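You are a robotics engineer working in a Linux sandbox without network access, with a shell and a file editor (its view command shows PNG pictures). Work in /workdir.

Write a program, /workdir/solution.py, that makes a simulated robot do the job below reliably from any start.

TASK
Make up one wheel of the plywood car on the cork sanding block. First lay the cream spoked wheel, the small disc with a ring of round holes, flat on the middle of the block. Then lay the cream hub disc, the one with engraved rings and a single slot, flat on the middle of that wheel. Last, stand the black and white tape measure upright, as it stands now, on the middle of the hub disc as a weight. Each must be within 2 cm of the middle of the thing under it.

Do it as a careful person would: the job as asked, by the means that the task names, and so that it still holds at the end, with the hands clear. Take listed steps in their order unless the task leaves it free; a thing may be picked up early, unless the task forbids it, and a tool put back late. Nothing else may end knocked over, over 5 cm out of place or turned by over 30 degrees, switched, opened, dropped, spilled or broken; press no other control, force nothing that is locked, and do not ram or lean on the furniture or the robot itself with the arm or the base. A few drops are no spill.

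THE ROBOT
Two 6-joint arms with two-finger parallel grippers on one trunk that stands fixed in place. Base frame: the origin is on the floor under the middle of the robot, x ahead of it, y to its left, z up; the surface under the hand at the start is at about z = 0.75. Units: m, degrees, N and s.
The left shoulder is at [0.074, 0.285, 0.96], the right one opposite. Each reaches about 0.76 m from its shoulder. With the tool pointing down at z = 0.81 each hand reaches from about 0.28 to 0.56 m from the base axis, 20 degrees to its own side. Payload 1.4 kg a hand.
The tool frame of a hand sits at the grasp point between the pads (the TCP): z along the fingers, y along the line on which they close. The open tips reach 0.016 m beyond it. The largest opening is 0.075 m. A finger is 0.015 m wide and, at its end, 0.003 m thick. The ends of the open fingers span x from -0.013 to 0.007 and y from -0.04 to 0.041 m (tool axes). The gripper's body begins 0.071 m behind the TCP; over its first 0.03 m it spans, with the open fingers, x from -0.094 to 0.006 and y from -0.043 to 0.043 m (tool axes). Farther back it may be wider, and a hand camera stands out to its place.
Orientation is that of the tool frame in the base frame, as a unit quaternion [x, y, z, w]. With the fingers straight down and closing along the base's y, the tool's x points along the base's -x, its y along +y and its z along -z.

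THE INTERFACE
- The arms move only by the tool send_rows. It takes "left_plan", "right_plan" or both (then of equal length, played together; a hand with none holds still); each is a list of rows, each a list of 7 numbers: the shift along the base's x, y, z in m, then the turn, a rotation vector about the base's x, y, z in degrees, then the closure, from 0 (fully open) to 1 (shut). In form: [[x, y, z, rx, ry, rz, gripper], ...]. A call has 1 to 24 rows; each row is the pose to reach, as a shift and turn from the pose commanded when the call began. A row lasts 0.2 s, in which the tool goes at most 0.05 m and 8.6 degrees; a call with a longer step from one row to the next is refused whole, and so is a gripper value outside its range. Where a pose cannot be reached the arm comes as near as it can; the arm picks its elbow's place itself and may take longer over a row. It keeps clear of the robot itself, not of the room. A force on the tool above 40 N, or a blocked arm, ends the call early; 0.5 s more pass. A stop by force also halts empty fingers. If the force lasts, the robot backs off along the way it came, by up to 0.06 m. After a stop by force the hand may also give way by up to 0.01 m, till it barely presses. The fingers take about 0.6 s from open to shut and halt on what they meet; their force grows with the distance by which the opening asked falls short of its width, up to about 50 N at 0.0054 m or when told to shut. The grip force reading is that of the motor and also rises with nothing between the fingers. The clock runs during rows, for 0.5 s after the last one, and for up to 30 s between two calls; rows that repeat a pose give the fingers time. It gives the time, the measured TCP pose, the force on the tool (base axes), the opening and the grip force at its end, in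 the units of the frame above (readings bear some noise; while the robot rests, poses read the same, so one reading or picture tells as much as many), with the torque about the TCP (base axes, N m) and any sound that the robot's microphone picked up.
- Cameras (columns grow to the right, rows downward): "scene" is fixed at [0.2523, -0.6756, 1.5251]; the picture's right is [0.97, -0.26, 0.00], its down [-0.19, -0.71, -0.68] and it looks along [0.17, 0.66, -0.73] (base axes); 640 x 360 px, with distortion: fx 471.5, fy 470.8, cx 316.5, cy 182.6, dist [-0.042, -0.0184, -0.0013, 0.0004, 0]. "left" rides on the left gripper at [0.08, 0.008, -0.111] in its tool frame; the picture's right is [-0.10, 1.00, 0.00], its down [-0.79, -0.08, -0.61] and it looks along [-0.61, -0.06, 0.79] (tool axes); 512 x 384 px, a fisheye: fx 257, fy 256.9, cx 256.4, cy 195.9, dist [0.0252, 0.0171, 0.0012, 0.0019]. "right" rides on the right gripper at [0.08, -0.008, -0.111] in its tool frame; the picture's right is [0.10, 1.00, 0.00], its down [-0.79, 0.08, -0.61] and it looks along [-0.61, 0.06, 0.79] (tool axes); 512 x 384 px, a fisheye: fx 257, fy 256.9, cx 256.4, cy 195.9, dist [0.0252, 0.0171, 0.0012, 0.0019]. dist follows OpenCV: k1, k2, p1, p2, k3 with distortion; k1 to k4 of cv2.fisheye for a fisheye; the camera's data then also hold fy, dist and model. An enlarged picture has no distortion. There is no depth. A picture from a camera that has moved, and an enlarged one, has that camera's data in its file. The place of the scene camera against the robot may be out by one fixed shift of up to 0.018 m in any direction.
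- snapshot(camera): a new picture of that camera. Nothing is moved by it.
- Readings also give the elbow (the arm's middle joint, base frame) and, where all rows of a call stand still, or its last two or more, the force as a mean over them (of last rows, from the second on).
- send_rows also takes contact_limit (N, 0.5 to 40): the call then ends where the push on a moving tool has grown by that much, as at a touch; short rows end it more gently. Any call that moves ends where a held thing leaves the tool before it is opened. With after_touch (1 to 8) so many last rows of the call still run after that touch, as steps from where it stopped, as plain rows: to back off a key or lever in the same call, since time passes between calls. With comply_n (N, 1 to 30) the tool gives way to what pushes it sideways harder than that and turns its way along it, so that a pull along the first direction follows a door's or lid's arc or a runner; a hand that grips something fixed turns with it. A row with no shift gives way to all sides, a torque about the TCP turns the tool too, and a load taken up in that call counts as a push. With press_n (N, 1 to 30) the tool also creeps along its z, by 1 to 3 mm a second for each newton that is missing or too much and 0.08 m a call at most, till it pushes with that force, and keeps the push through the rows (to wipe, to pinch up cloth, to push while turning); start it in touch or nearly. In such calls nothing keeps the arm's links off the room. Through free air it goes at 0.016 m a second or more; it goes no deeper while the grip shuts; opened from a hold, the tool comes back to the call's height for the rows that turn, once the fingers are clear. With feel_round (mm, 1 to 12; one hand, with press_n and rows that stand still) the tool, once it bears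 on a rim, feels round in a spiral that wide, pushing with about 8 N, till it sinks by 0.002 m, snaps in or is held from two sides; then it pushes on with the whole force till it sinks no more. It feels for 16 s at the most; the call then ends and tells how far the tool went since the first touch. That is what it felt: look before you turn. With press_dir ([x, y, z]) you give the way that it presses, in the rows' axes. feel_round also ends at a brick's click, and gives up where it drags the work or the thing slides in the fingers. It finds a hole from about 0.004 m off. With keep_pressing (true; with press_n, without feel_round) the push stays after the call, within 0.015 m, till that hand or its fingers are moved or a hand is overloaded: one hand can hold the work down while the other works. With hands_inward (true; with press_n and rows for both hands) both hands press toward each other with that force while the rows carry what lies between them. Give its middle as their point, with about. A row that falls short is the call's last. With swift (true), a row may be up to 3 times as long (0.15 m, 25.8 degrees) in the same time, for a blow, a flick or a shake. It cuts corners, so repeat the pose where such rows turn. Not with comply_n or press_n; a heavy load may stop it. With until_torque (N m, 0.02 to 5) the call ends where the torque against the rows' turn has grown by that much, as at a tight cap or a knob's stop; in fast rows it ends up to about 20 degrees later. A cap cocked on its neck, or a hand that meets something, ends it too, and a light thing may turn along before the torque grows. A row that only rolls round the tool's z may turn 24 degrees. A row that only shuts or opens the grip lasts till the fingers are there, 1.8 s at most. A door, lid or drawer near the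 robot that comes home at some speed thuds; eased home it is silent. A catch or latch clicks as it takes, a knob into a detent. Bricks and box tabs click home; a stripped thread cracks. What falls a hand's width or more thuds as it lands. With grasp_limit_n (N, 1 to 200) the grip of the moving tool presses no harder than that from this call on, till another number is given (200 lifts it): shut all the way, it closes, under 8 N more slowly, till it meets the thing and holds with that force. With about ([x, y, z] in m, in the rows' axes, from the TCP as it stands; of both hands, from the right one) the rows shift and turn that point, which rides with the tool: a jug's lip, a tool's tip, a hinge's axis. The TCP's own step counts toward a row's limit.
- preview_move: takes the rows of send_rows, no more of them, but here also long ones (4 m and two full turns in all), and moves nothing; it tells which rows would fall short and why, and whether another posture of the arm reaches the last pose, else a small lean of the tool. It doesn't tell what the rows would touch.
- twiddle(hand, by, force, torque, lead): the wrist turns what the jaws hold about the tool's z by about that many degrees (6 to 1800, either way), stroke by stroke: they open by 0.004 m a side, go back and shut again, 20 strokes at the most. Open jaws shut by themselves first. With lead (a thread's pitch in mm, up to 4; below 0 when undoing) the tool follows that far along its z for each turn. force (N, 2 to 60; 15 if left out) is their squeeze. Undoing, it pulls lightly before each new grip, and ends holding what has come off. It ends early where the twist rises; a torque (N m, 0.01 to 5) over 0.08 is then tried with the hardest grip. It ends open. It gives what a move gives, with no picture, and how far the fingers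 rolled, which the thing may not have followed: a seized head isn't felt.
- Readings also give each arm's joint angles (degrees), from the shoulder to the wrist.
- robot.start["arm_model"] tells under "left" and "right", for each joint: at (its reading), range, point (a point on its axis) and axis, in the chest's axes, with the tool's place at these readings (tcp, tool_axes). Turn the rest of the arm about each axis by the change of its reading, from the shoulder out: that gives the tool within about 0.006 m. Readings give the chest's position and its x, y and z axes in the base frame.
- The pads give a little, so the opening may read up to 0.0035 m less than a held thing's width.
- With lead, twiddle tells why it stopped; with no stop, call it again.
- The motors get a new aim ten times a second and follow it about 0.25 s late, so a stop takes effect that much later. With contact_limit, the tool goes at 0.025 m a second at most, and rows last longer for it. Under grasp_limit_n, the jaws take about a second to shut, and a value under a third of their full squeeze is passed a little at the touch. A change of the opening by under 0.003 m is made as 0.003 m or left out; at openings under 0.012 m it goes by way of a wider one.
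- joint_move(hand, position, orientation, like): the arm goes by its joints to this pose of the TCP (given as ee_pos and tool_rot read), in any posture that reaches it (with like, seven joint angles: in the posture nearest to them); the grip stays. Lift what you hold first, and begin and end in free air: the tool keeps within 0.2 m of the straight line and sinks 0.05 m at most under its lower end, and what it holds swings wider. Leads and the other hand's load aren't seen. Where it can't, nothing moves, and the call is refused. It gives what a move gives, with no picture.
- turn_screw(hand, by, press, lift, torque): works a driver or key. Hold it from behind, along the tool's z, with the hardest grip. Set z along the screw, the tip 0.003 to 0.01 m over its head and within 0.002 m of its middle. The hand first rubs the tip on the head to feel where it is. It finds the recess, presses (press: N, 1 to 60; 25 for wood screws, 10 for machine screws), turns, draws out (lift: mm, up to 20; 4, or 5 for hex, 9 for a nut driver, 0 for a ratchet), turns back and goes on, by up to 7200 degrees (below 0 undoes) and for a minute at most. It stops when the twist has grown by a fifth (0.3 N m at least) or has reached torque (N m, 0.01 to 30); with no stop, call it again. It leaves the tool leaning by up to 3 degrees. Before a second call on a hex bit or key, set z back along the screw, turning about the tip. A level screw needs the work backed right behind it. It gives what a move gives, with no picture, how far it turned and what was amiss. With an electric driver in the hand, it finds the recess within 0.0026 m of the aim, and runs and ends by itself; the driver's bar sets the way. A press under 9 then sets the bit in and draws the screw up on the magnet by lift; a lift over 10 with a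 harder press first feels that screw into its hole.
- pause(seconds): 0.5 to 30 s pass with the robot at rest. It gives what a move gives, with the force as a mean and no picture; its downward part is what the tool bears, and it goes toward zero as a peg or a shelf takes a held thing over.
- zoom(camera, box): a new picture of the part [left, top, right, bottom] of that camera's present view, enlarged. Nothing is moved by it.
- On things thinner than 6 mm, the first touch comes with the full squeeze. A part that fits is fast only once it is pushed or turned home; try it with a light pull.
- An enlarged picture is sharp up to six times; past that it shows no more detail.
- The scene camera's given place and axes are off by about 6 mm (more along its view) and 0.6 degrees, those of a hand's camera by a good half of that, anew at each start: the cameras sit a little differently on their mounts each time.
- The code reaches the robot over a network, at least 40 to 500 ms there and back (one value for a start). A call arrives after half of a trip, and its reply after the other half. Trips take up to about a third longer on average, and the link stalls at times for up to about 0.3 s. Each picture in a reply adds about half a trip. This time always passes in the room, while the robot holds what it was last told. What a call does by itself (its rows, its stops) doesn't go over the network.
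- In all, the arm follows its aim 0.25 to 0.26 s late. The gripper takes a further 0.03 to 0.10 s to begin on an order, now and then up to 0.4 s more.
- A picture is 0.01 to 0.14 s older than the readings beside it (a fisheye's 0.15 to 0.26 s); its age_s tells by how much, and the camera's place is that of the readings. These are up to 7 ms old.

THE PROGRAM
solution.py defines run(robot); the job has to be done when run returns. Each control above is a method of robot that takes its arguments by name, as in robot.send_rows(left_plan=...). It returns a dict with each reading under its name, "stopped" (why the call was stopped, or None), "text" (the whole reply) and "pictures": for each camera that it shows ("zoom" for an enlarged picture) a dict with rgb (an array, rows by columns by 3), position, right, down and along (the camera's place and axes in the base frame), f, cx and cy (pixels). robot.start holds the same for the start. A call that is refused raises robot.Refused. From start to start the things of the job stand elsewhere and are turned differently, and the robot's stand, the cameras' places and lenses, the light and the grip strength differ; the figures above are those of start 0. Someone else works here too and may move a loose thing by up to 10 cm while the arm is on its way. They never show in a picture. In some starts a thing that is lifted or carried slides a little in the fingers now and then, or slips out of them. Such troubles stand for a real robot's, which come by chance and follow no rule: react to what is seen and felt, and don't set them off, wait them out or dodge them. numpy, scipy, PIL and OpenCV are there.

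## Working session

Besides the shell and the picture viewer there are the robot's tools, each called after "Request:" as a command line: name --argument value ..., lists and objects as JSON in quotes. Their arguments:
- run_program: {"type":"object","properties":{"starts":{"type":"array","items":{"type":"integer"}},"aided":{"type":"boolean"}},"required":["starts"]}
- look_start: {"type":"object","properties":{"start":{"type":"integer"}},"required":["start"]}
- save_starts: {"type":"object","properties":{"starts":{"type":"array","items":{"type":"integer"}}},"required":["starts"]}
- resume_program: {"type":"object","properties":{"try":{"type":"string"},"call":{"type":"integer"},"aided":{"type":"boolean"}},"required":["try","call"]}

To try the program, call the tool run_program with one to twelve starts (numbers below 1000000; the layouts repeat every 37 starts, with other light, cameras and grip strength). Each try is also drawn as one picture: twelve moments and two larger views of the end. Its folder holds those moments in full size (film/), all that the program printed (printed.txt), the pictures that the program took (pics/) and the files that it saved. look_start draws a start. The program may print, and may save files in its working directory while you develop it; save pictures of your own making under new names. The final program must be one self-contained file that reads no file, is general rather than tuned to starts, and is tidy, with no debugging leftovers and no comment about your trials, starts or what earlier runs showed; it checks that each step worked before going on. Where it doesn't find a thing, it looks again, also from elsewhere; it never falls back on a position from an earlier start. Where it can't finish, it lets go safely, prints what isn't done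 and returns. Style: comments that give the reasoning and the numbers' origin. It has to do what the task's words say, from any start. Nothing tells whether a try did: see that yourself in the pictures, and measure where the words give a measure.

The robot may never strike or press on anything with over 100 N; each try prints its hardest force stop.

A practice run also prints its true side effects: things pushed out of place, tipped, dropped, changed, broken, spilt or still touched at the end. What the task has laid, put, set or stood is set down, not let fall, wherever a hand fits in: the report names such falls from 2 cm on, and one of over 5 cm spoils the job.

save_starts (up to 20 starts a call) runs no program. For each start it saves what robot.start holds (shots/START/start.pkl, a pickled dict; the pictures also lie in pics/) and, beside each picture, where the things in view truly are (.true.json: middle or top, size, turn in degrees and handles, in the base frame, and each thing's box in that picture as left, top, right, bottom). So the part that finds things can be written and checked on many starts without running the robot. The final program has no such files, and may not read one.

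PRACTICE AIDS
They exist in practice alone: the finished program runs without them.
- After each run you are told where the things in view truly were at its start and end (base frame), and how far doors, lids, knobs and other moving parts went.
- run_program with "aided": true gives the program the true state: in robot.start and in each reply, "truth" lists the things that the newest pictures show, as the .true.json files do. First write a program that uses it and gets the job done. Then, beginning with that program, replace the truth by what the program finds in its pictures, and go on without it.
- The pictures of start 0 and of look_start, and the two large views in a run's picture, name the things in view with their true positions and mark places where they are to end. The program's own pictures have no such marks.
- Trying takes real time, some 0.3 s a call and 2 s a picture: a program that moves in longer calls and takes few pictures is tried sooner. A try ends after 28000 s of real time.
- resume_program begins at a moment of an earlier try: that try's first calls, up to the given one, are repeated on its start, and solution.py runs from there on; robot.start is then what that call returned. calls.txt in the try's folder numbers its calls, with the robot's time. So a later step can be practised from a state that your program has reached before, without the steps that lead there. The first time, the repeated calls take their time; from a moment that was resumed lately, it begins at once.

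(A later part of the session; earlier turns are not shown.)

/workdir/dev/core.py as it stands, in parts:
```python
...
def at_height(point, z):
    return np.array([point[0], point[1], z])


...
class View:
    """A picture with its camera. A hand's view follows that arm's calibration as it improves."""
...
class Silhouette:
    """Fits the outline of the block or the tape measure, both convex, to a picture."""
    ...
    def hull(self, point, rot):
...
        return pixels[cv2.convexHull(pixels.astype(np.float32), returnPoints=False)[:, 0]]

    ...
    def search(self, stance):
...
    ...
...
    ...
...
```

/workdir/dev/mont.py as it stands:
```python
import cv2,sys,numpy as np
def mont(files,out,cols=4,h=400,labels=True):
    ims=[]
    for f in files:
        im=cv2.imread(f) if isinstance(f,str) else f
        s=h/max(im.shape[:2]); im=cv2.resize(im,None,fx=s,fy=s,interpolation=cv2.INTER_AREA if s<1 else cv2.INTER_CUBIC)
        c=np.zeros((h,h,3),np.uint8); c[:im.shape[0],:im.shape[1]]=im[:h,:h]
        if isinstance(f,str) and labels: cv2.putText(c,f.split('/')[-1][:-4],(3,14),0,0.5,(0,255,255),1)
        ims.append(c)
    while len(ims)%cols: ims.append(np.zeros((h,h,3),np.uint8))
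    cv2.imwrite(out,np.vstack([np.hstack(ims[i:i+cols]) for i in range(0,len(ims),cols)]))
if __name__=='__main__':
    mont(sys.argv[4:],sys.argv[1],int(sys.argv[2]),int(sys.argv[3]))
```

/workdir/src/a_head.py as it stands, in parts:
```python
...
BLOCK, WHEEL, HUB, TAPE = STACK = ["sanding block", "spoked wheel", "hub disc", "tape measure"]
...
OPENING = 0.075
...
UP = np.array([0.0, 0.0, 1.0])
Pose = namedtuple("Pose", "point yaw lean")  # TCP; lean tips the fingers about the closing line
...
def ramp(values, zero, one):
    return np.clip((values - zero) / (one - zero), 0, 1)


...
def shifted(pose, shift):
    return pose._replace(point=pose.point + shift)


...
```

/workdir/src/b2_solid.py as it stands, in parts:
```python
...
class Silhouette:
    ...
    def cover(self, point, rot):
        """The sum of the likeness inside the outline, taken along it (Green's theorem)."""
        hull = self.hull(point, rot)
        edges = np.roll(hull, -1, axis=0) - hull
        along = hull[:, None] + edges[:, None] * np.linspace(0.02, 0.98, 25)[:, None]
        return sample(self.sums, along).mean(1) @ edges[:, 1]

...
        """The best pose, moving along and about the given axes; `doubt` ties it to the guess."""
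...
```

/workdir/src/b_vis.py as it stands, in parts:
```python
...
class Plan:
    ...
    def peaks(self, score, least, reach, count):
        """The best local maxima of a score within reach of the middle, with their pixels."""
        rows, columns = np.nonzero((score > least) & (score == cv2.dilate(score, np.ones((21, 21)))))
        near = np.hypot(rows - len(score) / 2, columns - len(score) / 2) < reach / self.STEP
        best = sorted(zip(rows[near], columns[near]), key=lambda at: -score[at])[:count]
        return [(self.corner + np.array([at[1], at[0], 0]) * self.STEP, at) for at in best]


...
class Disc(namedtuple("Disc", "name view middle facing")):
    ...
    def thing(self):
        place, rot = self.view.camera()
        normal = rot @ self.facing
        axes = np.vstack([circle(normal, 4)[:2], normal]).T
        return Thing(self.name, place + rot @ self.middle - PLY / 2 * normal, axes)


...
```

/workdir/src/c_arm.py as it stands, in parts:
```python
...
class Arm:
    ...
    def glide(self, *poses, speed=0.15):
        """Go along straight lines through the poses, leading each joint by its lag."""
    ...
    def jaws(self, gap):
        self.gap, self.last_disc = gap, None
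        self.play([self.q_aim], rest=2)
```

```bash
open('/workdir/src/c_arm.py','w').write(s+'\n' if not s.endswith('\n') else s)
E
cat > src/b2_solid.py <<'E'


# -- the block and the tape measure


def likeness(rgb, name):
    """1 for the thing's colour, -1 for the mat and the other thing, 0 for what tells nothing."""
    blue = blueness(rgb)
    mat = ramp(blue, 0.2, 0.36)
    if name == BLOCK:
        return ramp(blue, -0.06, -0.16) - mat
    cork = ramp(blue, -0.13, -0.2)  # warm light tints the black case nearly that much
    light = np.median(rgb[..., 2][mat > 0.5]) if mat.max() > 0.5 else 255
    dark = ramp(rgb[..., 0] / light, 0.64, 0.5) * (1 - mat) * (1 - cork)
    # The case's label is blue and its clip mirrors the mat: small blue patches tell nothing.
    patches, _ = ndimage.label(mat > 0)
    return dark - mat * (np.bincount(patches.ravel())[patches] > 1200) - cork


class Silhouette:
    """Fits the outline of the block or the tape measure, both convex, to a picture."""

    def __init__(self, view, name, centre, reach):
        self.name, self.reach = name, reach
        self.shape = corners(Thing(name, np.zeros(3), np.eye(3)))
        self.plan = Plan(view, centre, reach + 0.08)
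        self.like = likeness(self.plan.rgb, name) * self.plan.known
        self.sums = np.cumsum(self.like, axis=1, dtype=float) - self.like / 2

    def hull(self, point, rot):
        pixels = np.clip(self.plan.pixels(point + self.shape @ rot.T), 0, len(self.like) - 1)
        return pixels[cv2.convexHull(pixels.astype(np.float32), returnPoints=False)[:, 0]]

    def cover(self, point, rot):
        """The sum of the likeness inside the outline, taken along it (Green's theorem)."""
        hull = self.hull(point, rot)
        edges = np.roll(hull, -1, axis=0) - hull
        along = hull[:, None] + edges[:, None] * np.linspace(0.02, 0.98, 25)[:, None]
        return sample(self.sums, along).mean(1) @ edges[:, 1]

    def fit(self, point, rot, shifts, turns, doubt=0.05):
        """The best pose, moving along and about the given axes; `doubt` ties it to the guess."""
        shifts, turns = np.array(shifts) * 0.001, np.array(turns) * np.radians(1.5)

        def pose(x):
            return (point + x[:len(shifts)] @ shifts,
                    Rotation.from_rotvec(x[len(shifts):] @ turns).as_matrix() @ rot)

        size = len(shifts) + len(turns)
        simplex = np.vstack([np.zeros(size), 4 * np.eye(size)])
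        best = minimize(lambda x: doubt * x @ x - self.cover(*pose(x)), simplex[0], method="Nelder-Mead",
                        options=dict(initial_simplex=simplex, xatol=0.1, fatol=0.5))
        return Thing(self.name, *pose(best.x))

    def share(self, thing):
        """The thing's colour inside the outline less that in a band round it. The band rules
        out larger things of that colour, such as the display base or the robot."""
        outside = np.ones(self.like.shape, np.uint8)
        cv2.fillConvexPoly(outside, np.int32(self.hull(thing.point, thing.rot)), 0)
        distance = cv2.distanceTransform(outside, cv2.DIST_L2, 3)
        inside, band, known = outside == 0, (distance > 3) & (distance < 9), self.plan.known > 0
        if inside.sum() < 1000 or known[inside].mean() < 0.6 or known[band].mean() < 0.5:
            return -1.0
        return self.like[inside & known].mean() - 2 * np.maximum(self.like[band & known], 0).mean()

    def search(self, stance):
        """Fits to the likeliest blobs, each with its share; `stance` is how the thing rests."""
        colour = np.maximum(self.like, 0)
        blobs = cv2.GaussianBlur(colour, (0, 0), 14) - cv2.blur(colour, (131, 131))
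        turns = Rotation.from_rotvec(np.outer(np.arange(0, 180, 15), UP), degrees=True).as_matrix() @ stance
        fits = [self.fit(point, max(turns, key=lambda rot: self.cover(point, rot)), np.eye(3)[:2], [UP])
                for point, _ in self.plan.peaks(blobs, 0.15, self.reach, 10)]
        return [(self.share(fit), fit) for fit in fits]
E
cat > src/d_bench.py <<'E'


# ---------------------------------------------------------------------------- the bench

MIDDLE, EVERYWHERE = np.array([0.42, 0.0, TABLE]), 0.46  # all that the two arms can reach
NEARBY = 0.14  # someone may move a thing by 0.1 m, and an uncalibrated look is 0.04 m out


class Bench:
    """What is known of the things, and the looks that keep it up to date."""

    def __init__(self, robot):
        self.robot = robot
        self.arms = [Arm(robot, "right"), Arm(robot, "left")]
        self.things = {}  # where each was last seen
        self.stacked = 0  # how many have been seen in their place on the block
        self.clear_views = {arm: [] for arm in self.arms}

    def support(self, name, point):
        """The height of what a thing at that place rests on."""
        block = self.things.get(BLOCK)
        if name == BLOCK or not block:
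            return TABLE
        if np.any(np.abs((point - block.point) @ block.rot)[:2] > SIZE[BLOCK][:2] / 2):
            return TABLE
        under = min(self.stacked, STACK.index(name) - 1) if apart(point, block.point) < 0.02 else 0
        return top(block)[2] + under * PLY

    # -- reading pictures

    def snapshot(self, arm=None):
        camera = arm.side if arm else "scene"
        return View(self.robot.snapshot(camera=camera)["pictures"][camera], arm)

    def zoom(self, view, points):
        reply = self.robot.zoom(camera=view.arm.side if view.arm else "scene", box=view.box(points))
        return View(reply["pictures"]["zoom"], view.arm)

    def close_up(self, view, name, point, reach):
        """The named disc in an enlarged picture of that place, or None."""
        close = self.zoom(view, point + (reach + 0.018) * circle(UP, 8))
        discs = (read_disc(close, *spot) for spot in round_spots(close, point, reach, 3))
        return next((disc for disc in discs if disc and disc.name == name), None)

    def gauge(self, disc):
        """Note a disc that lies on something; if it lies as expected, calibrate the arm on it."""
        arm, seen = disc.view.arm, disc.thing()
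        if arm:
            # What is unexpected narrows from the arm's raw error down to less than a ply.
            count, height = len(arm.sightings), self.support(disc.name, seen.point) + PLY
            if (abs(top(seen)[2] - height) < max(0.002, 0.03 / (1 + 2 * count))
                    and tilt(seen.rot[:, 2]) < max(2, 12 / (1 + count))):
                arm.learn(disc, height)
            DBG("disc", arm.side, disc.name, "raw", top(seen) * 1000, round(tilt(seen.rot[:, 2]), 2), "cal", top(disc.thing()) * 1000, round(tilt(disc.thing().rot[:, 2]), 2), len(arm.sightings) > count)
        self.things[disc.name] = disc.thing()
        return self.things[disc.name]

    def spot(self, view, name, centre, reach):
        """Note and return the named thing if a fresh picture shows it within reach of there."""
        if name in (WHEEL, HUB):
            centre = at_height(centre, max(centre[2], TABLE + PLY))
            for point, _ in round_spots(view, centre, reach):
                disc = self.close_up(view, name, point, 0.012)
                if disc:
                    return self.gauge(disc)
            return None
        floors = {TABLE, self.support(name, self.things[BLOCK].point)} if BLOCK in self.things else {TABLE}
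        fits = [(share, fit) for floor in floors
                for share, fit in Silhouette(view, name, at_height(centre, floor + SIZE[name][2] / 2),
                                             reach).search(np.eye(3))
                if share > 0.3 and abs(self.support(name, fit.point) - floor) < 0.01]
        if not fits:
            return None
        share, self.things[name] = max(fits, key=lambda pair: pair[0])
        DBG("solid", view.arm.side if view.arm else "scene", name, self.things[name].point * 1000, round(bearing(self.things[name].rot[:, 0])), round(share, 2))
        return self.things[name]

    def inspect(self, arm, name):
        """Look for a thing near its last place from where the hand is; note what else shows."""
        view = self.snapshot(arm)
        if arm.tip_rays is None and arm.gap == OPENING:
            point, rot = arm.frame()
            arm.tip_rays = tip_rays(self.zoom(view, point + grid([TIP_X], [-0.05, 0.05], [TIP_Z]) @ rot.T))
            arm.calibrate()
            DBG("tips", arm.side, arm.tip_rays is not None, arm.errors[12:] * 1000)
        # The block comes first, as it tells what a disc rests on, and again once that disc
        # has improved the calibration.
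        order = [BLOCK, name, BLOCK, TAPE] if name in (WHEEL, HUB) else [BLOCK, TAPE]
        seen = {each: self.spot(view, each, self.things[each].point, NEARBY) for each in order
                if each in self.things and not (arm.held and arm.held.name == each)}
        self.note_clear(view, [thing for thing in seen.values() if thing])
        return seen[name]

    # -- room to move in

    def note_clear(self, view, things):
        """Keep each pixel's distance from the clutter: all but the mat and the given things."""
        clear = np.uint8(blueness(cv2.GaussianBlur(view.rgb, (0, 0), 0.7)) > 0.28)
        for thing in things:
            outline = cv2.convexHull(np.int32(view.pixels(corners(thing)).round()))
            cv2.fillConvexPoly(clear, outline, 1)
            cv2.polylines(clear, [outline], True, 1, 5)
        known = view.open_part() > 0
        distance = cv2.distanceTransform(clear | ~known, cv2.DIST_L2, 3)
        self.clear_views[view.arm].append((view, np.where(known, distance, -1)))

    def clearance(self, arm, points):
        """How far points surely are from the clutter, or -1 where no picture shows them.
        A point is free if any picture shows the mat behind it."""
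        best = np.full(points.shape[:-1], -1.0)
        for view, distance in self.clear_views[arm][-8:]:
            place, rot = view.camera()
            local = (points - place) @ rot
            pixels = np.clip(view.lens(local).round(), 0, np.array(distance.shape[::-1]) - 1).astype(int)
            free = distance[pixels[..., 1], pixels[..., 0]]
            best = np.maximum(best, np.where(free < 0, -1, free * np.linalg.norm(local, axis=-1) / view.focal[0]))
        return best

    def crowding(self, arm, poses, shape, moved):
        """For each pose, how near the points of a shape (tool frame) come to anything but the
        moved thing: 0 is clear, 10 and more is likely to touch."""
        places, yaws, leans = (np.array(column, float) for column in zip(*poses))
        points = places[:, None] + turned(tool_axes(yaws, leans)[:, None], shape)
        heights, cost = points[..., 2], np.zeros(len(poses))
        for name in {BLOCK, TAPE} & set(self.things) - {moved}:
            thing = self.things[name]
            beyond = np.abs((points - thing.point) @ thing.rot) - SIZE[name] / 2
            distance = np.linalg.norm(np.maximum(beyond, 0), axis=-1).min(1)
            over = heights.min(1) > corners(thing)[:, 2].max() - 0.002  # working on top of it
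            cost += 30 * ramp(distance, 0.015, 0) ** 2 * ~(over & (name == BLOCK))
        if self.clear_views[arm]:
            clearance = self.clearance(arm, points)
            near = np.where(clearance < 0, 0.1, ramp(clearance, 0.007, 0) ** 2)
            # Near the mat a point that is not seen free is in the clutter; higher up it may
            # only lie in front of flat parts, so there it takes many points to count.
            cost += 12 * (near * (heights < TABLE + 0.006)).max(1) + 0.4 * (near * (heights < CLUTTER)).sum(1)
        return cost

    # -- going to look

    def park(self, arm):
        """Out to its own side, where the other arm and its camera do not reach."""
        side = np.sign(arm.pivots[0, 1])
        pose = Pose(np.array([0.27, 0.42 * side, TABLE + 0.2]), 20 * side, 0)
        if apart(arm.pose().point, pose.point) > 0.05:
            arm.travel(pose)

    def lookout(self, arm, point, turn=0, least_lean=0):
        """A high pose whose fingers point just short of a place, leaning no more than needed."""
        yaw = bearing(point - arm.pivots[0]) + turn
        poses = [Pose(at_height(point, SAFE) - (0.015 + (SAFE - TABLE) * np.tan(np.radians(lean))) * heading(yaw),
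                      yaw, lean) for lean in range(least_lean, 41, 5)]
        reached = arm.joints_for(poses)[1]
        return poses[reached.argmax() if reached.any() else -1]

    def look(self, arm, name):
        """Go and look at a thing. A disc is seen from three sides until the arm is calibrated."""
        for turn, lean in [(0, 0), (40, 10), (-40, 20)]:
            arm.travel(self.lookout(arm, self.things[name].point, turn, lean))
            thing = self.inspect(arm, name)
            if thing and (name in (BLOCK, TAPE) or len(arm.sightings) >= 3):
                break
        if not thing:
            del self.things[name]
            raise Trouble(f"the {name} is no longer where it was")
        return thing

    def search(self, name):
        """Find a thing anywhere: by the scene camera, else by each hand from high above."""
        if self.spot(self.snapshot(), name, MIDDLE, EVERYWHERE):
            return
        for arm in self.arms:
            self.park(arm)
        for x, out, lean in [(0.36, 0.12, 0), (0.42, 0.25, 15), (0.42, 0.0, 15), (0.27, 0.2, 0)]:
            for arm in self.arms:
                arm.travel(Pose(np.array([x, out * np.sign(arm.pivots[0, 1]), TABLE + 0.22]), 0, lean))
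                if self.spot(self.snapshot(arm), name, MIDDLE, EVERYWHERE):
                    return
                self.park(arm)
        if not self.spot(self.snapshot(), name, MIDDLE, EVERYWHERE):
            raise Trouble(f"no camera shows the {name}")
E
cat > src/e_job.py <<'E'


# ---------------------------------------------------------------------------- the job

LEANS = np.arange(0, 36, 5)  # beyond that the hand's camera comes down to the block's height
YAWS = np.arange(-130, 131, 10)
# The jaws open 7 mm a side round a disc, which lets them in beside its neighbours.
GAP = {WHEEL: 0.044, HUB: 0.044, TAPE: OPENING}
# Half of the task's 20 mm on the block; the tape measure needs its middle well over both discs.
WITHIN = {WHEEL: 0.010, HUB: 0.006, TAPE: 0.009}


def grip_pose(thing, yaw, lean):
    """The tape measure is held just above its middle, a disc with the fingertips on the ground."""
    if thing.name == TAPE:
        return Pose(thing.point + 0.005 * UP, yaw, lean)
    # Of a leaning fingertip only the corner is as low as the rim, so that must meet its middle.
    back = np.interp(lean, [0, 10, 25, 35], [0.005, 0.0035, 0.0015, 0.0008])
    corner = thing.point - PLY / 2 * UP - back * heading(yaw)
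    return Pose(corner - tool_axes(yaw, lean) @ [TIP_X, 0, TIP_Z], yaw, lean)


def in_tool(thing, point, rot):
    return Thing(thing.name, (thing.point - point) @ rot, rot.T @ thing.rot)


def in_room(thing, point, rot):
    return Thing(thing.name, point + rot @ thing.point, rot @ thing.rot)


def put_pose(held, goal, yaw, lean):
    """The held thing's middle over the goal, with its lowest point or a fingertip's at that height."""
    rot = tool_axes(yaw, lean)
    lowest = (np.vstack([corners(held), [TIP_X, 0, TIP_Z]]) @ rot[2]).min()
    return Pose(goal - at_height(rot @ held.point, lowest), yaw, lean)


def turn_cost(name, turn):
    """The tape measure is to stand as it stood, so it is turned as little as the reach allows."""
    turn = np.abs(turn)
    return turn / 15 + np.maximum(turn - 25, 0) / 2 if name == TAPE else turn / 100


class Job(Bench):
    """The three moves, each of them looked at afterwards and made again if it did not hold."""

    # -- planning

    def strain(self, arm, poses, shape, name):
        """The cost of working at each pose: infinite out of reach, else mostly the crowding."""
        # 8 mm to spare, for what a closer look will correct; and the lift must be in reach too.
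        farther = [shifted(pose, 0.008 * unit(at_height(pose.point - arm.pivots[0], 0)) + rise * UP)
                   for rise in (0, 0.06) for pose in poses]
        q, reached = arm.joints_for(farther)
        cost = (self.crowding(arm, poses, shape, name) + np.array([pose.lean for pose in poses]) / 15
                + np.abs(q[:len(poses), -1]) / 3)
        return np.where(reached.reshape(2, -1).all(0), cost, np.inf)

    def plan(self, arm, name, goal):
        """The cost and pose of the best grip that also serves at the goal with the same lean."""
        thing, shape = self.things[name], gripper_points(GAP[name])
        yaws = YAWS if name != TAPE else (bearing(thing.rot[:, 0]) + 90) % 180 + np.array([-270, -90, 90])
        there = thing._replace(point=goal + SIZE[name][2] / 2 * UP)
        picks = [grip_pose(thing, yaw, lean) for lean in LEANS for yaw in yaws]
        puts = [grip_pose(there, yaw, lean) for lean in LEANS for yaw in YAWS]
        onward = (self.strain(arm, puts, shape, name).reshape(len(LEANS), 1, -1)
                  + turn_cost(name, yaws[:, None] - YAWS)).min(2)
        cost = self.strain(arm, picks, shape, name) + onward.ravel()
        cost[[abs(pose.yaw) > YAWS.max() for pose in picks]] = np.inf
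        return cost.min(), picks[cost.argmin()]

    def plan_put(self, arm, grip, goal):
        name = arm.held.name
        poses = [put_pose(arm.held, goal, yaw, grip.lean) for yaw in grip.yaw + np.arange(-150, 151, 5)
                 if abs(yaw) <= YAWS.max()]
        cost = (self.strain(arm, poses, gripper_points(GAP[name]), name)
                + turn_cost(name, np.array([pose.yaw for pose in poses]) - grip.yaw))
        if np.isinf(cost.min()):
            raise Trouble(f"the {arm.side} arm cannot reach the {name}'s place with this grip")
        return poses[cost.argmin()]

    # -- taking hold

    def aim_at_disc(self, arm, name):
        """A close look on the way down; a disc that has shifted needs a new plan."""
        before = self.things[name]
        disc = self.close_up(arm.outlook(), name, top(before), 0.012)
        if not disc:
            raise Trouble(f"the {name} is no longer under the hand")
        return disc

    def pinch(self, arm, name, grip):
        """Both fingertips down beside a disc, then shut."""
        arm.glide(shifted(grip, 0.035 * UP), speed=0.1)
        thing = self.gauge(self.aim_at_disc(arm, name))
        grip, drift = grip_pose(thing, grip.yaw, grip.lean), np.zeros(3)
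        for _ in range(3):
            aim = shifted(grip, -drift)
            arm.settle(shifted(aim, 0.008 * UP), speed=0.05)
            arm.glide(aim, speed=0.015)
            arm.sink(0.007)  # through the joints' friction, to rest on the tips with a few N
            seen = self.aim_at_disc(arm, name).thing()
            now = arm.pose()
            miss = now.point - grip_pose(seen, now.yaw, now.lean).point
            along, across = miss @ heading(grip.yaw), miss @ heading(grip.yaw + 90)
            DBG("  touch miss along, across, up", np.array([along, across, miss[2]]) * 1000, "tool", in_tool(seen, *arm.frame()).point * 1000, "roll", round(np.degrees(seen.rot[:, 2] @ arm.frame()[1][:, 1]), 2), "F", arm.reply[arm.side + "_ft_force"])
            if abs(along) < 0.0025 and abs(across) < 0.004 and miss[2] < 0.002:
                break
            drift += at_height(miss, np.clip(miss[2], 0, 0.003))
        arm.jaws(0)
        return grip, seen

    def clasp(self, arm, grip):
        """Down on both sides of the tape measure, then shut."""
        for rise in (0.055, 0.0):  # the fingertips above its top, then at its middle
            arm.settle(shifted(grip, rise * UP), 0.002, speed=0.08)
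            seen = self.inspect(arm, TAPE)
            if not seen or apart(seen.point, grip.point) > 0.012:
                raise Trouble("the tape measure is no longer under the hand")
            if rise:
                turn = (bearing(seen.rot[:, 0]) - grip.yaw + 90) % 180 - 90
                grip = grip_pose(seen, grip.yaw + turn, grip.lean)
                arm.settle(shifted(grip, rise * UP), 0.002)
                thing = seen
        arm.jaws(0)
        return grip, thing

    def take(self, arm, name, grip):
        arm.gap = GAP[name]
        arm.travel(grip._replace(point=at_height(grip.point, SAFE)))
        grip, thing = self.clasp(arm, grip) if name == TAPE else self.pinch(arm, name, grip)
        DBG("  width", arm.width)
        if abs(arm.width - SIZE[name][1]) > 0.004:  # the pads give by up to 3.5 mm
            raise Trouble(f"the jaws shut to {1000 * arm.width:.0f} mm on the {name}")
        held = in_tool(thing, *arm.frame())
        arm.held = held._replace(point=held.point * [1, 0, 1])  # the jaws have centred it
        return grip

    def check_hold(self, arm):
        """See how the thing sits in the fingers now."""
        name = arm.held.name
        point, rot = arm.frame()
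        guess = in_room(arm.held, point, rot)
        if abs(arm.width - SIZE[name][1]) > 0.006:
            raise Trouble(f"the {name} has slipped out of the fingers")
        if name == TAPE:
            view = self.zoom(arm.outlook(), guess.point + 1.3 * (corners(guess) - guess.point))
            outline = Silhouette(view, TAPE, guess.point, 0.03)
            seen = outline.fit(guess.point, guess.rot, [rot[:, 0], rot[:, 2]], [rot[:, 1]], doubt=0.3)
            h = in_tool(seen, point, rot)
            DBG("  held tape", h.point * 1000, "was", arm.held.point * 1000, "pitch", Rotation.from_matrix(h.rot @ arm.held.rot.T).as_rotvec(degrees=True), round(outline.share(seen), 2))
            return
        disc = self.close_up(arm.outlook(), name, top(guess), 0.012)
        DBG("  held", disc and in_tool(disc.thing(), point, rot).point * 1000, "was", arm.held.point * 1000, disc and round(tilt(disc.thing().rot[:, 2]), 1), arm.width)
        if disc:
            arm.held = in_tool(disc.thing(), point, rot)

    # -- carrying and setting down

    def carry(self, arm, put):
        """To a pose beside and over the place, from where the held thing does not hide it.
        The lowest way that is clear is taken, so that a slip is a short fall."""
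        here, name = arm.pose(), arm.held.name
        shape = np.vstack([gripper_points(arm.width), corners(arm.held)])
        across = heading(put.yaw + 90)
        side = np.sign((here.point - put.point) @ across) or 1
        routes, costs = [], []
        for rise in (0.016, 0.035, 0.065):  # the last clears the car from the block's height
            for way in (side, -side):
                end = shifted(put, 0.055 * way * across + rise * UP)
                start = here._replace(point=at_height(here.point, max(end.point[2], here.point[2])))
                path = between(start, end, np.linspace(0, 1, 12))
                routes.append((start, end))
                costs.append(self.crowding(arm, path, shape, name).max() + 60 * rise + (way != side)
                             + 100 * (not arm.joints_for([end])[1][0]))
        DBG("  routes", np.array(costs))
        start, end = routes[np.argmin(costs)]
        arm.glide(start, speed=0.06)
        self.check_hold(arm)
        arm.glide(end, speed=0.12)

    def release(self, arm, put):
        name = arm.held.name
        if name == TAPE:
            arm.glide(put, speed=0.015)
            arm.sink(0.003)  # till the hub bears its weight
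        else:
            arm.glide(shifted(put, 0.001 * UP), speed=0.015)  # pressed on, opening tips would drag the wheel
        DBG("  release miss", (arm.pose().point - put.point) * 1000, "F", arm.reply[arm.side + "_ft_force"])
        self.things[name] = in_room(arm.held, *arm.frame())
        arm.held = None
        arm.jaws(SIZE[name][1] + 0.008)
        if name == TAPE:
            arm.jaws(OPENING)
        arm.glide(shifted(put, (0.06 if name == TAPE else 0.025) * UP), speed=0.05)
        arm.gap = OPENING

    def deliver(self, arm, grip, base):
        """Set the held thing on the middle of its base, wherever that is by then."""
        for _ in range(4):
            goal = top(self.things[base])
            put = self.plan_put(arm, grip, goal)
            DBG(" put", put.point * 1000, put.yaw, put.lean)
            self.carry(arm, put)
            seen = self.inspect(arm, base) or self.spot(self.snapshot(), base, MIDDLE, EVERYWHERE)
            if not seen:
                raise Trouble(f"the {base} is no longer where it was")
            if apart(seen.point, goal) > 0.02:
                continue
            self.check_hold(arm)
            put = put_pose(arm.held, top(seen), put.yaw, put.lean)
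            arm.glide(put._replace(point=at_height(put.point, arm.pose().point[2])), speed=0.08)
            arm.settle(shifted(put, 0.008 * UP), 0.0012, speed=0.05)
            self.release(arm, put)
            return seen
        raise Trouble(f"the {base} keeps being moved")

    # -- the steps

    def stack(self, name, base):
        for each in (BLOCK, base, name):
            if each not in self.things:
                self.search(each)
        costs = [self.plan(arm, name, top(self.things[base]))[0] - 2 * bool(arm.sightings) for arm in self.arms]
        DBG("STEP", name, "arm costs", np.array(costs), "t", self.arms[0].reply["time_s"])
        arm = self.arms[int(np.argmin(costs))]
        self.park(self.arms[1 - self.arms.index(arm)])
        self.look(arm, base)
        self.look(arm, name)
        cost, grip = self.plan(arm, name, top(self.things[base]))
        DBG(" grip", arm.side, round(cost, 1), grip.point * 1000, grip.yaw, grip.lean)
        if np.isinf(cost):
            raise Trouble(f"the {name} is out of reach")
        under = self.deliver(arm, self.take(arm, name, grip), base)
        self.stacked += 1
        thing = self.look(arm, name)
        under = self.things[BLOCK] if base == BLOCK else under
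        DBG(" placed", name, (thing.point - top(under)) * 1000)
        if apart(thing.point, under.point) > WITHIN[name]:
            self.stacked -= 1
            raise Trouble(f"the {name} is off the middle of the {base}")

    def recover(self):
        for arm in self.arms:
            if arm.gap < OPENING:
                arm.held = None
                arm.jaws(0.044)
                here = arm.pose()
                arm.travel(here._replace(point=at_height(here.point, SAFE)))
                arm.gap = OPENING

    def do(self):
        scene = self.snapshot()
        for name in STACK:
            self.spot(scene, name, MIDDLE, EVERYWHERE)
        for _ in range(9):
            if self.stacked == 3:
                break
            try:
                self.stack(STACK[self.stacked + 1], STACK[self.stacked])
            except Trouble as trouble:
                print("Trouble:", trouble)
                self.recover()
        for arm in self.arms:
            self.park(arm)
        print("done" if self.stacked == 3 else "not done")


def run(robot):
    Job(robot).do()
E
cat > dev/logwrap.py <<'E'


# ==== DEV ONLY
import pickle as _pickle, traceback as _tb, contextlib as _cl
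_L = None
def DBG(*a):
    print(f"[{len(_L.log) - 1 if _L else ''}]", *a)
class _Log:
    def __init__(s, robot):
        s._r = robot; s.start = robot.start; s.Refused = robot.Refused; s.log = [("start", {}, robot.start)]
    def __getattr__(s, n):
        f = getattr(s._r, n)
        def g(**k):
            r = f(**k); s.log.append((n, k, r)); return r
        return g
_run = run
def run(robot):
    global _L
    np.set_printoptions(precision=1, suppress=True, linewidth=200, legacy="1.25")
    _L = L = _Log(robot)
    with open("out.txt", "w") as o, _cl.redirect_stdout(o):
        try:
            _run(L)
        except Exception:
            print("CRASH", _tb.format_exc())
        finally:
            _pickle.dump(L.log, open("log.pkl", "wb"))
    print("\n".join(l[:150] for l in open("out.txt").read().splitlines() if not l.startswith("["))[-600:])
E
cat > dev/build.sh <<'E'
#!/bin/bash
# dev build by default; "final" strips the DBG lines and leaves the log wrapper out
cd /workdir
P="src/a_head.py src/b_vis.py src/b2_solid.py src/c_arm.py src/d_bench.py src/e_job.py"
cat $P dev/logwrap.py > dev/core.py
if [ "$1" = final ]; then cat $P | grep -v '^ *DBG(' > solution.py; else cp dev/core.py solution.py; fi
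python -c "import solution" && wc -l solution.py
E
chmod +x dev/build.sh; sed -i '1s/^/\n\n/' src/b_vis.py src/c_arm.py; dev/build.sh
cat > tmp/t9.py <<'E'
# offline: planner feasibility over all layouts with the truth
import sys,pickle,json,numpy as np,time; sys.path.insert(0,'dev')
import core as S
from scipy.spatial.transform import Rotation as Rot
np.set_printoptions(precision=1,suppress=True,linewidth=200,legacy='1.25')
S.DBG=lambda *a:None
for i in range(37):
    s=pickle.load(open(f'shots/{i}/start.pkl','rb'))
    class R: start=s
    J=S.Job(R); T={}
    for c in('scene','left','right'):
        for t in json.load(open(f'shots/{i}/pics/000_{c}.true.json'))['things']: T.setdefault(t['name'],t)
    f=J.spot(S.View(s['pictures']['scene']),S.TAPE,S.MIDDLE,S.EVERYWHERE)
    o=f"{i:2d} tape {f and round(1000*S.apart(f.point,T[S.TAPE]['centre']))} "; t0=time.time()
    for n in S.STACK: J.things[n]=S.Thing(n,np.array(T[n]['centre']),Rot.from_euler('z',T[n]['yaw'],degrees=True).as_matrix())
    for n in S.STACK[1:]:
        o+=' | '+n[:3]
        for a in J.arms:
            c,g=J.plan(a,n,S.top(J.things[S.BLOCK])); o+=f' {a.side[0]} {c:4.1f} {g.yaw:4.0f} {g.lean:2.0f}' if np.isfinite(c) else f' {a.side[0]}     ---     '
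    print(o,f'{time.time()-t0:.1f}s')
E
python tmp/t9.py
```

```text
1175 solution.py
 0 tape 11  | spo r  0.4   50  0 l     ---      | hub r  0.7   20  5 l  4.1  -50 30 | tap r  3.0    0 20 l  9.5    0 35 0.8s
 1 tape 8  | spo r  0.1   30  0 l  4.0  -50 30 | hub r  0.8  110  0 l  3.5  -30 25 | tap r  0.5    0  0 l  0.5    0  0 0.8s
 2 tape 14  | spo r  2.8   40 20 l  4.8  -50 35 | hub r  2.0   40 15 l  1.4  -40 10 | tap r 10.1    0 25 l  7.4    0  5 0.7s
 3 tape 6  | spo r  2.0   30 15 l  8.1    0 35 | hub r  3.4   30 25 l  4.7  -40 35 | tap r     ---      l  4.4    0 30 0.8s
 4 tape 13  | spo r  0.1   30  0 l  3.4  -50 25 | hub r  1.6   10 10 l  2.2  -20 15 | tap r 31.1    0  5 l 31.1    0  5 0.7s
 5 tape 4  | spo r  0.4   60  0 l     ---      | hub r  0.1   20  0 l  6.8  -50 35 | tap r     ---      l  1.7    0 10 0.7s
 6 tape 15  | spo r  1.0  110  0 l     ---      | hub r  2.0   40 15 l  1.1   60  0 | tap r  5.2    0 35 l  3.0    0 15 0.8s
 7 tape None  | spo r  0.1   10  0 l     ---      | hub r  0.6  -30  0 l  3.4  -40 25 | tap r  3.1    0 20 l  5.7    0 30 0.8s
 8 tape 5  | spo r  1.0  130  0 l  1.0 -130  0 | hub r  0.4   70  0 l  4.0  -40 30 | tap r     ---      l  0.3    0  0 0.8s
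 9 tape 9  | spo r  0.1   30  0 l     ---      | hub r  0.9  -50  0 l  1.0   50  0 | tap r     ---      l  2.4    0 15 0.8s
10 tape 2  | spo r  0.2   30  0 l     ---      | hub r  1.3  -80  0 l  3.4  -40 25 | tap r  3.9    0 25 l  1.1    0  5 0.7s
11 tape 4  | spo r  0.0   30  0 l  3.4  -40 25 | hub r  0.3    0  0 l  2.9  -30 20 | tap r     ---      l  2.4    0 15 0.7s
12 tape 18  | spo r  0.2   10  0 l     ---      | hub r  0.4   60  0 l     ---      | tap r  0.4    0  0 l  4.5    0 25 0.7s
13 tape 14  | spo r  0.1   40  0 l  4.0  -50 30 | hub r  1.2  -70  0 l  2.7  -40 20 | tap r  3.2    0 20 l  0.4    0  0 0.7s
14 tape 1  | spo r  0.9  110  0 l  3.4  -50 25 | hub r  1.2  -70  0 l  1.0   50  0 | tap r     ---      l  2.3    0 15 0.7s
15 tape 14  | spo r  0.6  -10  0 l  0.6   10  0 | hub r  2.1   40 15 l  2.7  -40 20 | tap r     ---      l  0.2    0  0 0.7s
16 tape 12  | spo r  0.1   30  0 l  4.1  -40 30 | hub r  3.4   50 25 l  0.1  -40  0 | tap r     ---      l  0.3    0  0 0.7s
17 tape None  | spo r  0.9  -40  0 l  0.3  -10  0 | hub r  8.7  -10 25 l  1.5  -20 10 | tap r     ---      l  0.3    0  0 0.7s
18 tape 8  | spo r  0.1   10  0 l     ---      | hub r  0.8  100  0 l     ---      | tap r 30.4    0  0 l 32.5    0 15 0.7s
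19 tape 407  | spo r  1.1  130  0 l  4.7  -40 35 | hub r  0.7  100  0 l  2.1  -40 15 | tap r  3.2    0 20 l  1.1    0  5 0.7s
20 tape 3  | spo r  0.6  -30  0 l  4.1  -60 30 | hub r  0.4   60  0 l     ---      | tap r  3.1    0 20 l  3.1    0 20 0.7s
21 tape None  | spo r  2.7   30 20 l  3.4  -40 25 | hub r  4.0   40 30 l  0.9 -120  0 | tap r     ---      l  0.9    0  5 0.7s
22 tape 13  | spo r  0.1   20  0 l     ---      | hub r  0.9  -50  0 l  2.8  -50 20 | tap r     ---      l  3.8    0 25 0.7s
23 tape 6  | spo r  1.5  -90  0 l  4.9  -60 35 | hub r  0.1   30  0 l  5.1  -10 35 | tap r     ---      l  0.3    0  0 0.7s
24 tape 22  | spo r  1.1  -70  0 l  4.1  -90 25 | hub r  1.1  130  0 l  4.0  -40 30 | tap r     ---      l  0.9    0  5 0.7s
25 tape 18  | spo r  0.1   30  0 l     ---      | hub r  0.9  -50  0 l  2.3  -70 15 | tap r  2.4    0 15 l  3.1    0 15 0.7s
26 tape 12  | spo r  0.1   40  0 l  2.7  -50 20 | hub r  0.9  120  0 l  3.4  -40 25 | tap r  3.9    0 25 l  0.4    0  0 0.7s
27 tape 3  | spo r  0.1   20  0 l     ---      | hub r  1.2  -80  0 l  4.1  -30 30 | tap r  1.1    0  5 l  5.1    0 30 0.7s
28 tape 14  | spo r  0.9  -40  0 l  4.0  -40 30 | hub r  0.9  -40  0 l  0.0  -40  0 | tap r     ---      l  0.2    0  0 0.7s
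29 tape 15  | spo r  1.0  -60  0 l  4.1  -30 30 | hub r  0.7   90  0 l     ---      | tap r 31.8    0 10 l 31.8    0 10 0.7s
30 tape None  | spo r  0.2   20  0 l     ---      | hub r  2.0   40 15 l  1.1   60  0 | tap r     ---      l  1.0    0  5 0.7s
31 tape 8  | spo r  0.2   30  0 l     ---      | hub r  0.1   20  0 l     ---      | tap r     ---      l  0.3    0  0 0.7s
32 tape 274  | spo r  0.1   40  0 l  4.1  -50 30 | hub r  1.4  -80  0 l  1.0   50  0 | tap r     ---      l  0.3    0  0 0.7s
33 tape 10  | spo r  1.0  120  0 l     ---      | hub r  0.4   70  0 l  4.7  -50 35 | tap r  2.4    0 15 l  1.1    0  5 0.7s
34 tape 20  | spo r  0.2   20  0 l  2.7  -40 20 | hub r  2.7   40 20 l  3.4  -40 25 | tap r     ---      l  0.3    0  0 0.7s
35 tape 15  | spo r  2.7   40 20 l  1.0 -130  0 | hub r  4.0   40 30 l  0.8 -110  0 | tap r     ---      l  0.3    0  0 0.7s
36 tape 6  | spo r  0.1   30  0 l     ---      | hub r  0.7  -30  0 l  1.2   60  0 | tap r  2.5    0 15 l  1.8    0 10 0.7s
```

```bash
cd /workdir && cat > tmp/t10.py <<'E'
import sys,pickle,json,numpy as np,cv2; sys.path.insert(0,'dev')
import core as S
from mont import mont
ims=[]
for i in [7,17,19,21,30,32,1,29]:
    s=pickle.load(open(f'shots/{i}/start.pkl','rb'))
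    v=S.View(s['pictures']['scene']); o=S.Silhouette(v,S.TAPE,S.at_height(S.MIDDLE,0.783),0.46)
    im=o.plan.rgb[...,::-1].astype(np.uint8).copy()
    for sh,f in o.search(np.eye(3)):
        h=np.int32(o.hull(f.point,f.rot)); cv2.polylines(im,[h],True,(0,255,255),2); cv2.putText(im,f'{sh:.2f}',tuple(int(x) for x in h.max(0)),0,1,(0,255,0),2)
    ims.append(im[150:950,200:1000])
mont(ims,'tmp/a.png',4,480)
E
python tmp/t10.py
```

```text
(no output)
```

View /workdir/tmp/a.png

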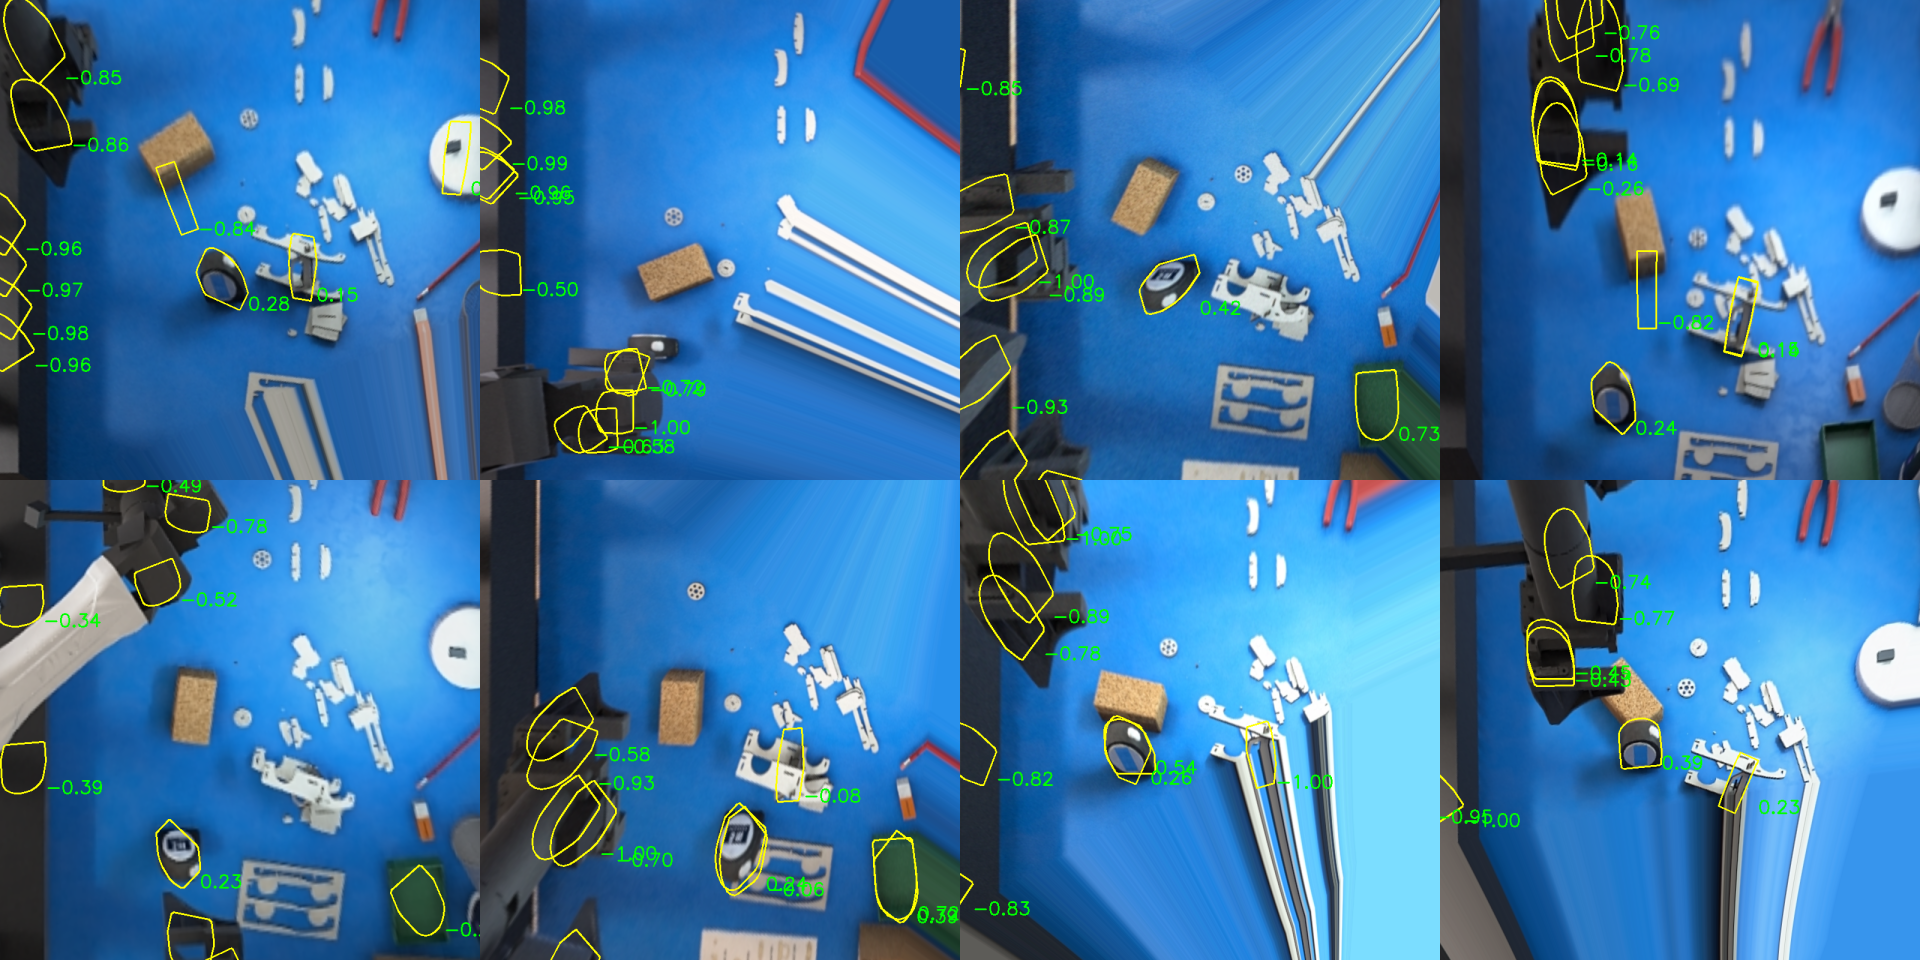

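```bash
cd /workdir && python - <<'E'
s=open('src/b2_solid.py').read()
s=s.replace('''    dark = ramp(rgb[..., 0] / light, 0.64, 0.5) * (1 - mat) * (1 - cork)
''','''    green = ramp(rgb[..., 1] / (rgb[..., ::2].max(-1) + 10), 1.0, 1.15)  # a tray of its size is green
    dark = ramp(rgb[..., 0] / light, 0.64, 0.5) * (1 - mat) * (1 - cork) * (1 - green)
''')
s=s.replace('''        turns = Rotation.from_rotvec(np.outer(np.arange(0, 180, 15), UP), degrees=True).as_matrix() @ stance
        fits = [self.fit(point, max(turns, key=lambda rot: self.cover(point, rot)), np.eye(3)[:2], [UP])
                for point, _ in self.plan.peaks(blobs, 0.15, self.reach, 10)]
''','''        turns = Rotation.from_rotvec(np.outer([0, 45, 90, 135], UP), degrees=True).as_matrix() @ stance
        fits = [max((self.fit(point, rot, np.eye(3)[:2], [UP]) for rot in turns),
                    key=lambda fit: self.cover(fit.point, fit.rot))
                for point, _ in self.plan.peaks(blobs, 0.15, self.reach, 10)]
''').replace("doubt=0.05","doubt=0.01")
open('src/b2_solid.py','w').write(s)
s=open('src/e_job.py').read()
s=s.replace('''# The jaws open 7 mm a side round a disc, which lets them in beside its neighbours.
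GAP = {WHEEL: 0.044, HUB: 0.044, TAPE: OPENING}''','''# The jaws open 7 mm a side round a disc and 13 mm round the tape measure, to fit in by neighbours.
GAP = {WHEEL: 0.044, HUB: 0.044, TAPE: 0.058}''')
s=s.replace('''    """The tape measure is held just above its middle, a disc with the fingertips on the ground."""
    if thing.name == TAPE:
        return Pose(thing.point + 0.005 * UP, yaw, lean)''','''    """A disc is pinched with the fingertips on the ground. The tape measure hangs from its
    upper half, which also keeps the fingertips higher than the block."""
    if thing.name == TAPE:
        return Pose(thing.point + 0.017 * UP, yaw, lean)''')
s=s.replace("for rise in (0.055, 0.0):","for rise in (0.045, 0.0):")
s=s.replace('''        if name == TAPE:
            arm.jaws(OPENING)
        arm.glide(shifted(put, (0.06 if name''','''        if name == TAPE:
            arm.jaws(GAP[TAPE])
        arm.glide(shifted(put, (0.045 if name''')
open('src/e_job.py','w').write(s)
E
dev/build.sh; python tmp/t9.py | awk -F'|' '{print $1 $4}'
```

```text
1178 solution.py
 0 tape 13   tap r  3.7    0 25 l  9.5    0 35 0.7s
 1 tape 8   tap r  0.5    0  0 l  0.5    0  0 0.7s
 2 tape 13   tap r  4.5    0 30 l  1.0    0  5 0.7s
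 3 tape 6   tap r     ---      l  4.4    0 30 0.7s
 4 tape 13   tap r  1.8    0 10 l  1.1    0  5 0.6s
 5 tape 4   tap r     ---      l  1.7    0 10 0.7s
 6 tape 14   tap r  5.2    0 35 l  3.1    0 20 0.7s
 7 tape None   tap r  3.7    0 25 l  5.7    0 30 0.7s
 8 tape 5   tap r     ---      l  0.3    0  0 0.7s
 9 tape 9   tap r     ---      l  3.0    0 15 0.7s
10 tape 2   tap r  3.9    0 25 l  1.1    0  5 0.7s
11 tape 4   tap r     ---      l  3.0    0 15 0.7s
12 tape 18   tap r  0.4    0  0 l  4.6    0 30 0.7s
13 tape 13   tap r  3.2    0 20 l  0.4    0  0 0.7s
14 tape 1   tap r     ---      l  2.9    0 15 0.7s
15 tape 14   tap r     ---      l  0.2    0  0 0.7s
16 tape 11   tap r     ---      l  0.3    0  0 0.7s
17 tape None   tap r     ---      l  0.3    0  0 0.7s
18 tape 8   tap r  0.4    0  0 l  2.5    0 15 0.7s
19 tape 6   tap r  3.2    0 20 l  1.1    0  5 0.7s
20 tape 3   tap r  3.1    0 20 l  3.1    0 20 0.7s
21 tape 12   tap r     ---      l  1.6    0 10 0.7s
22 tape 14   tap r     ---      l  3.8    0 25 0.7s
23 tape 6   tap r     ---      l  1.0    0  5 0.7s
24 tape 22   tap r     ---      l  0.9    0  5 0.7s
25 tape 18   tap r  2.4    0 15 l  3.2    0 20 0.7s
26 tape 12   tap r  3.9    0 25 l  0.4    0  0 0.7s
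27 tape 3   tap r  1.8    0 10 l  5.1    0 30 0.7s
28 tape 14   tap r     ---      l  0.2    0  0 0.7s
29 tape 15   tap r  2.5    0 15 l  1.8    0 10 0.7s
30 tape 13   tap r     ---      l  1.0    0  5 0.7s
31 tape 8   tap r     ---      l  1.0    0  5 0.7s
32 tape 11   tap r     ---      l  0.3    0  0 0.7s
33 tape 10   tap r  2.4    0 15 l  1.1    0  5 0.7s
34 tape 20   tap r     ---      l  0.3    0  0 0.7s
35 tape 15   tap r     ---      l  0.3    0  0 0.7s
36 tape 6   tap r  3.2    0 20 l  1.8    0 10 0.7s
```

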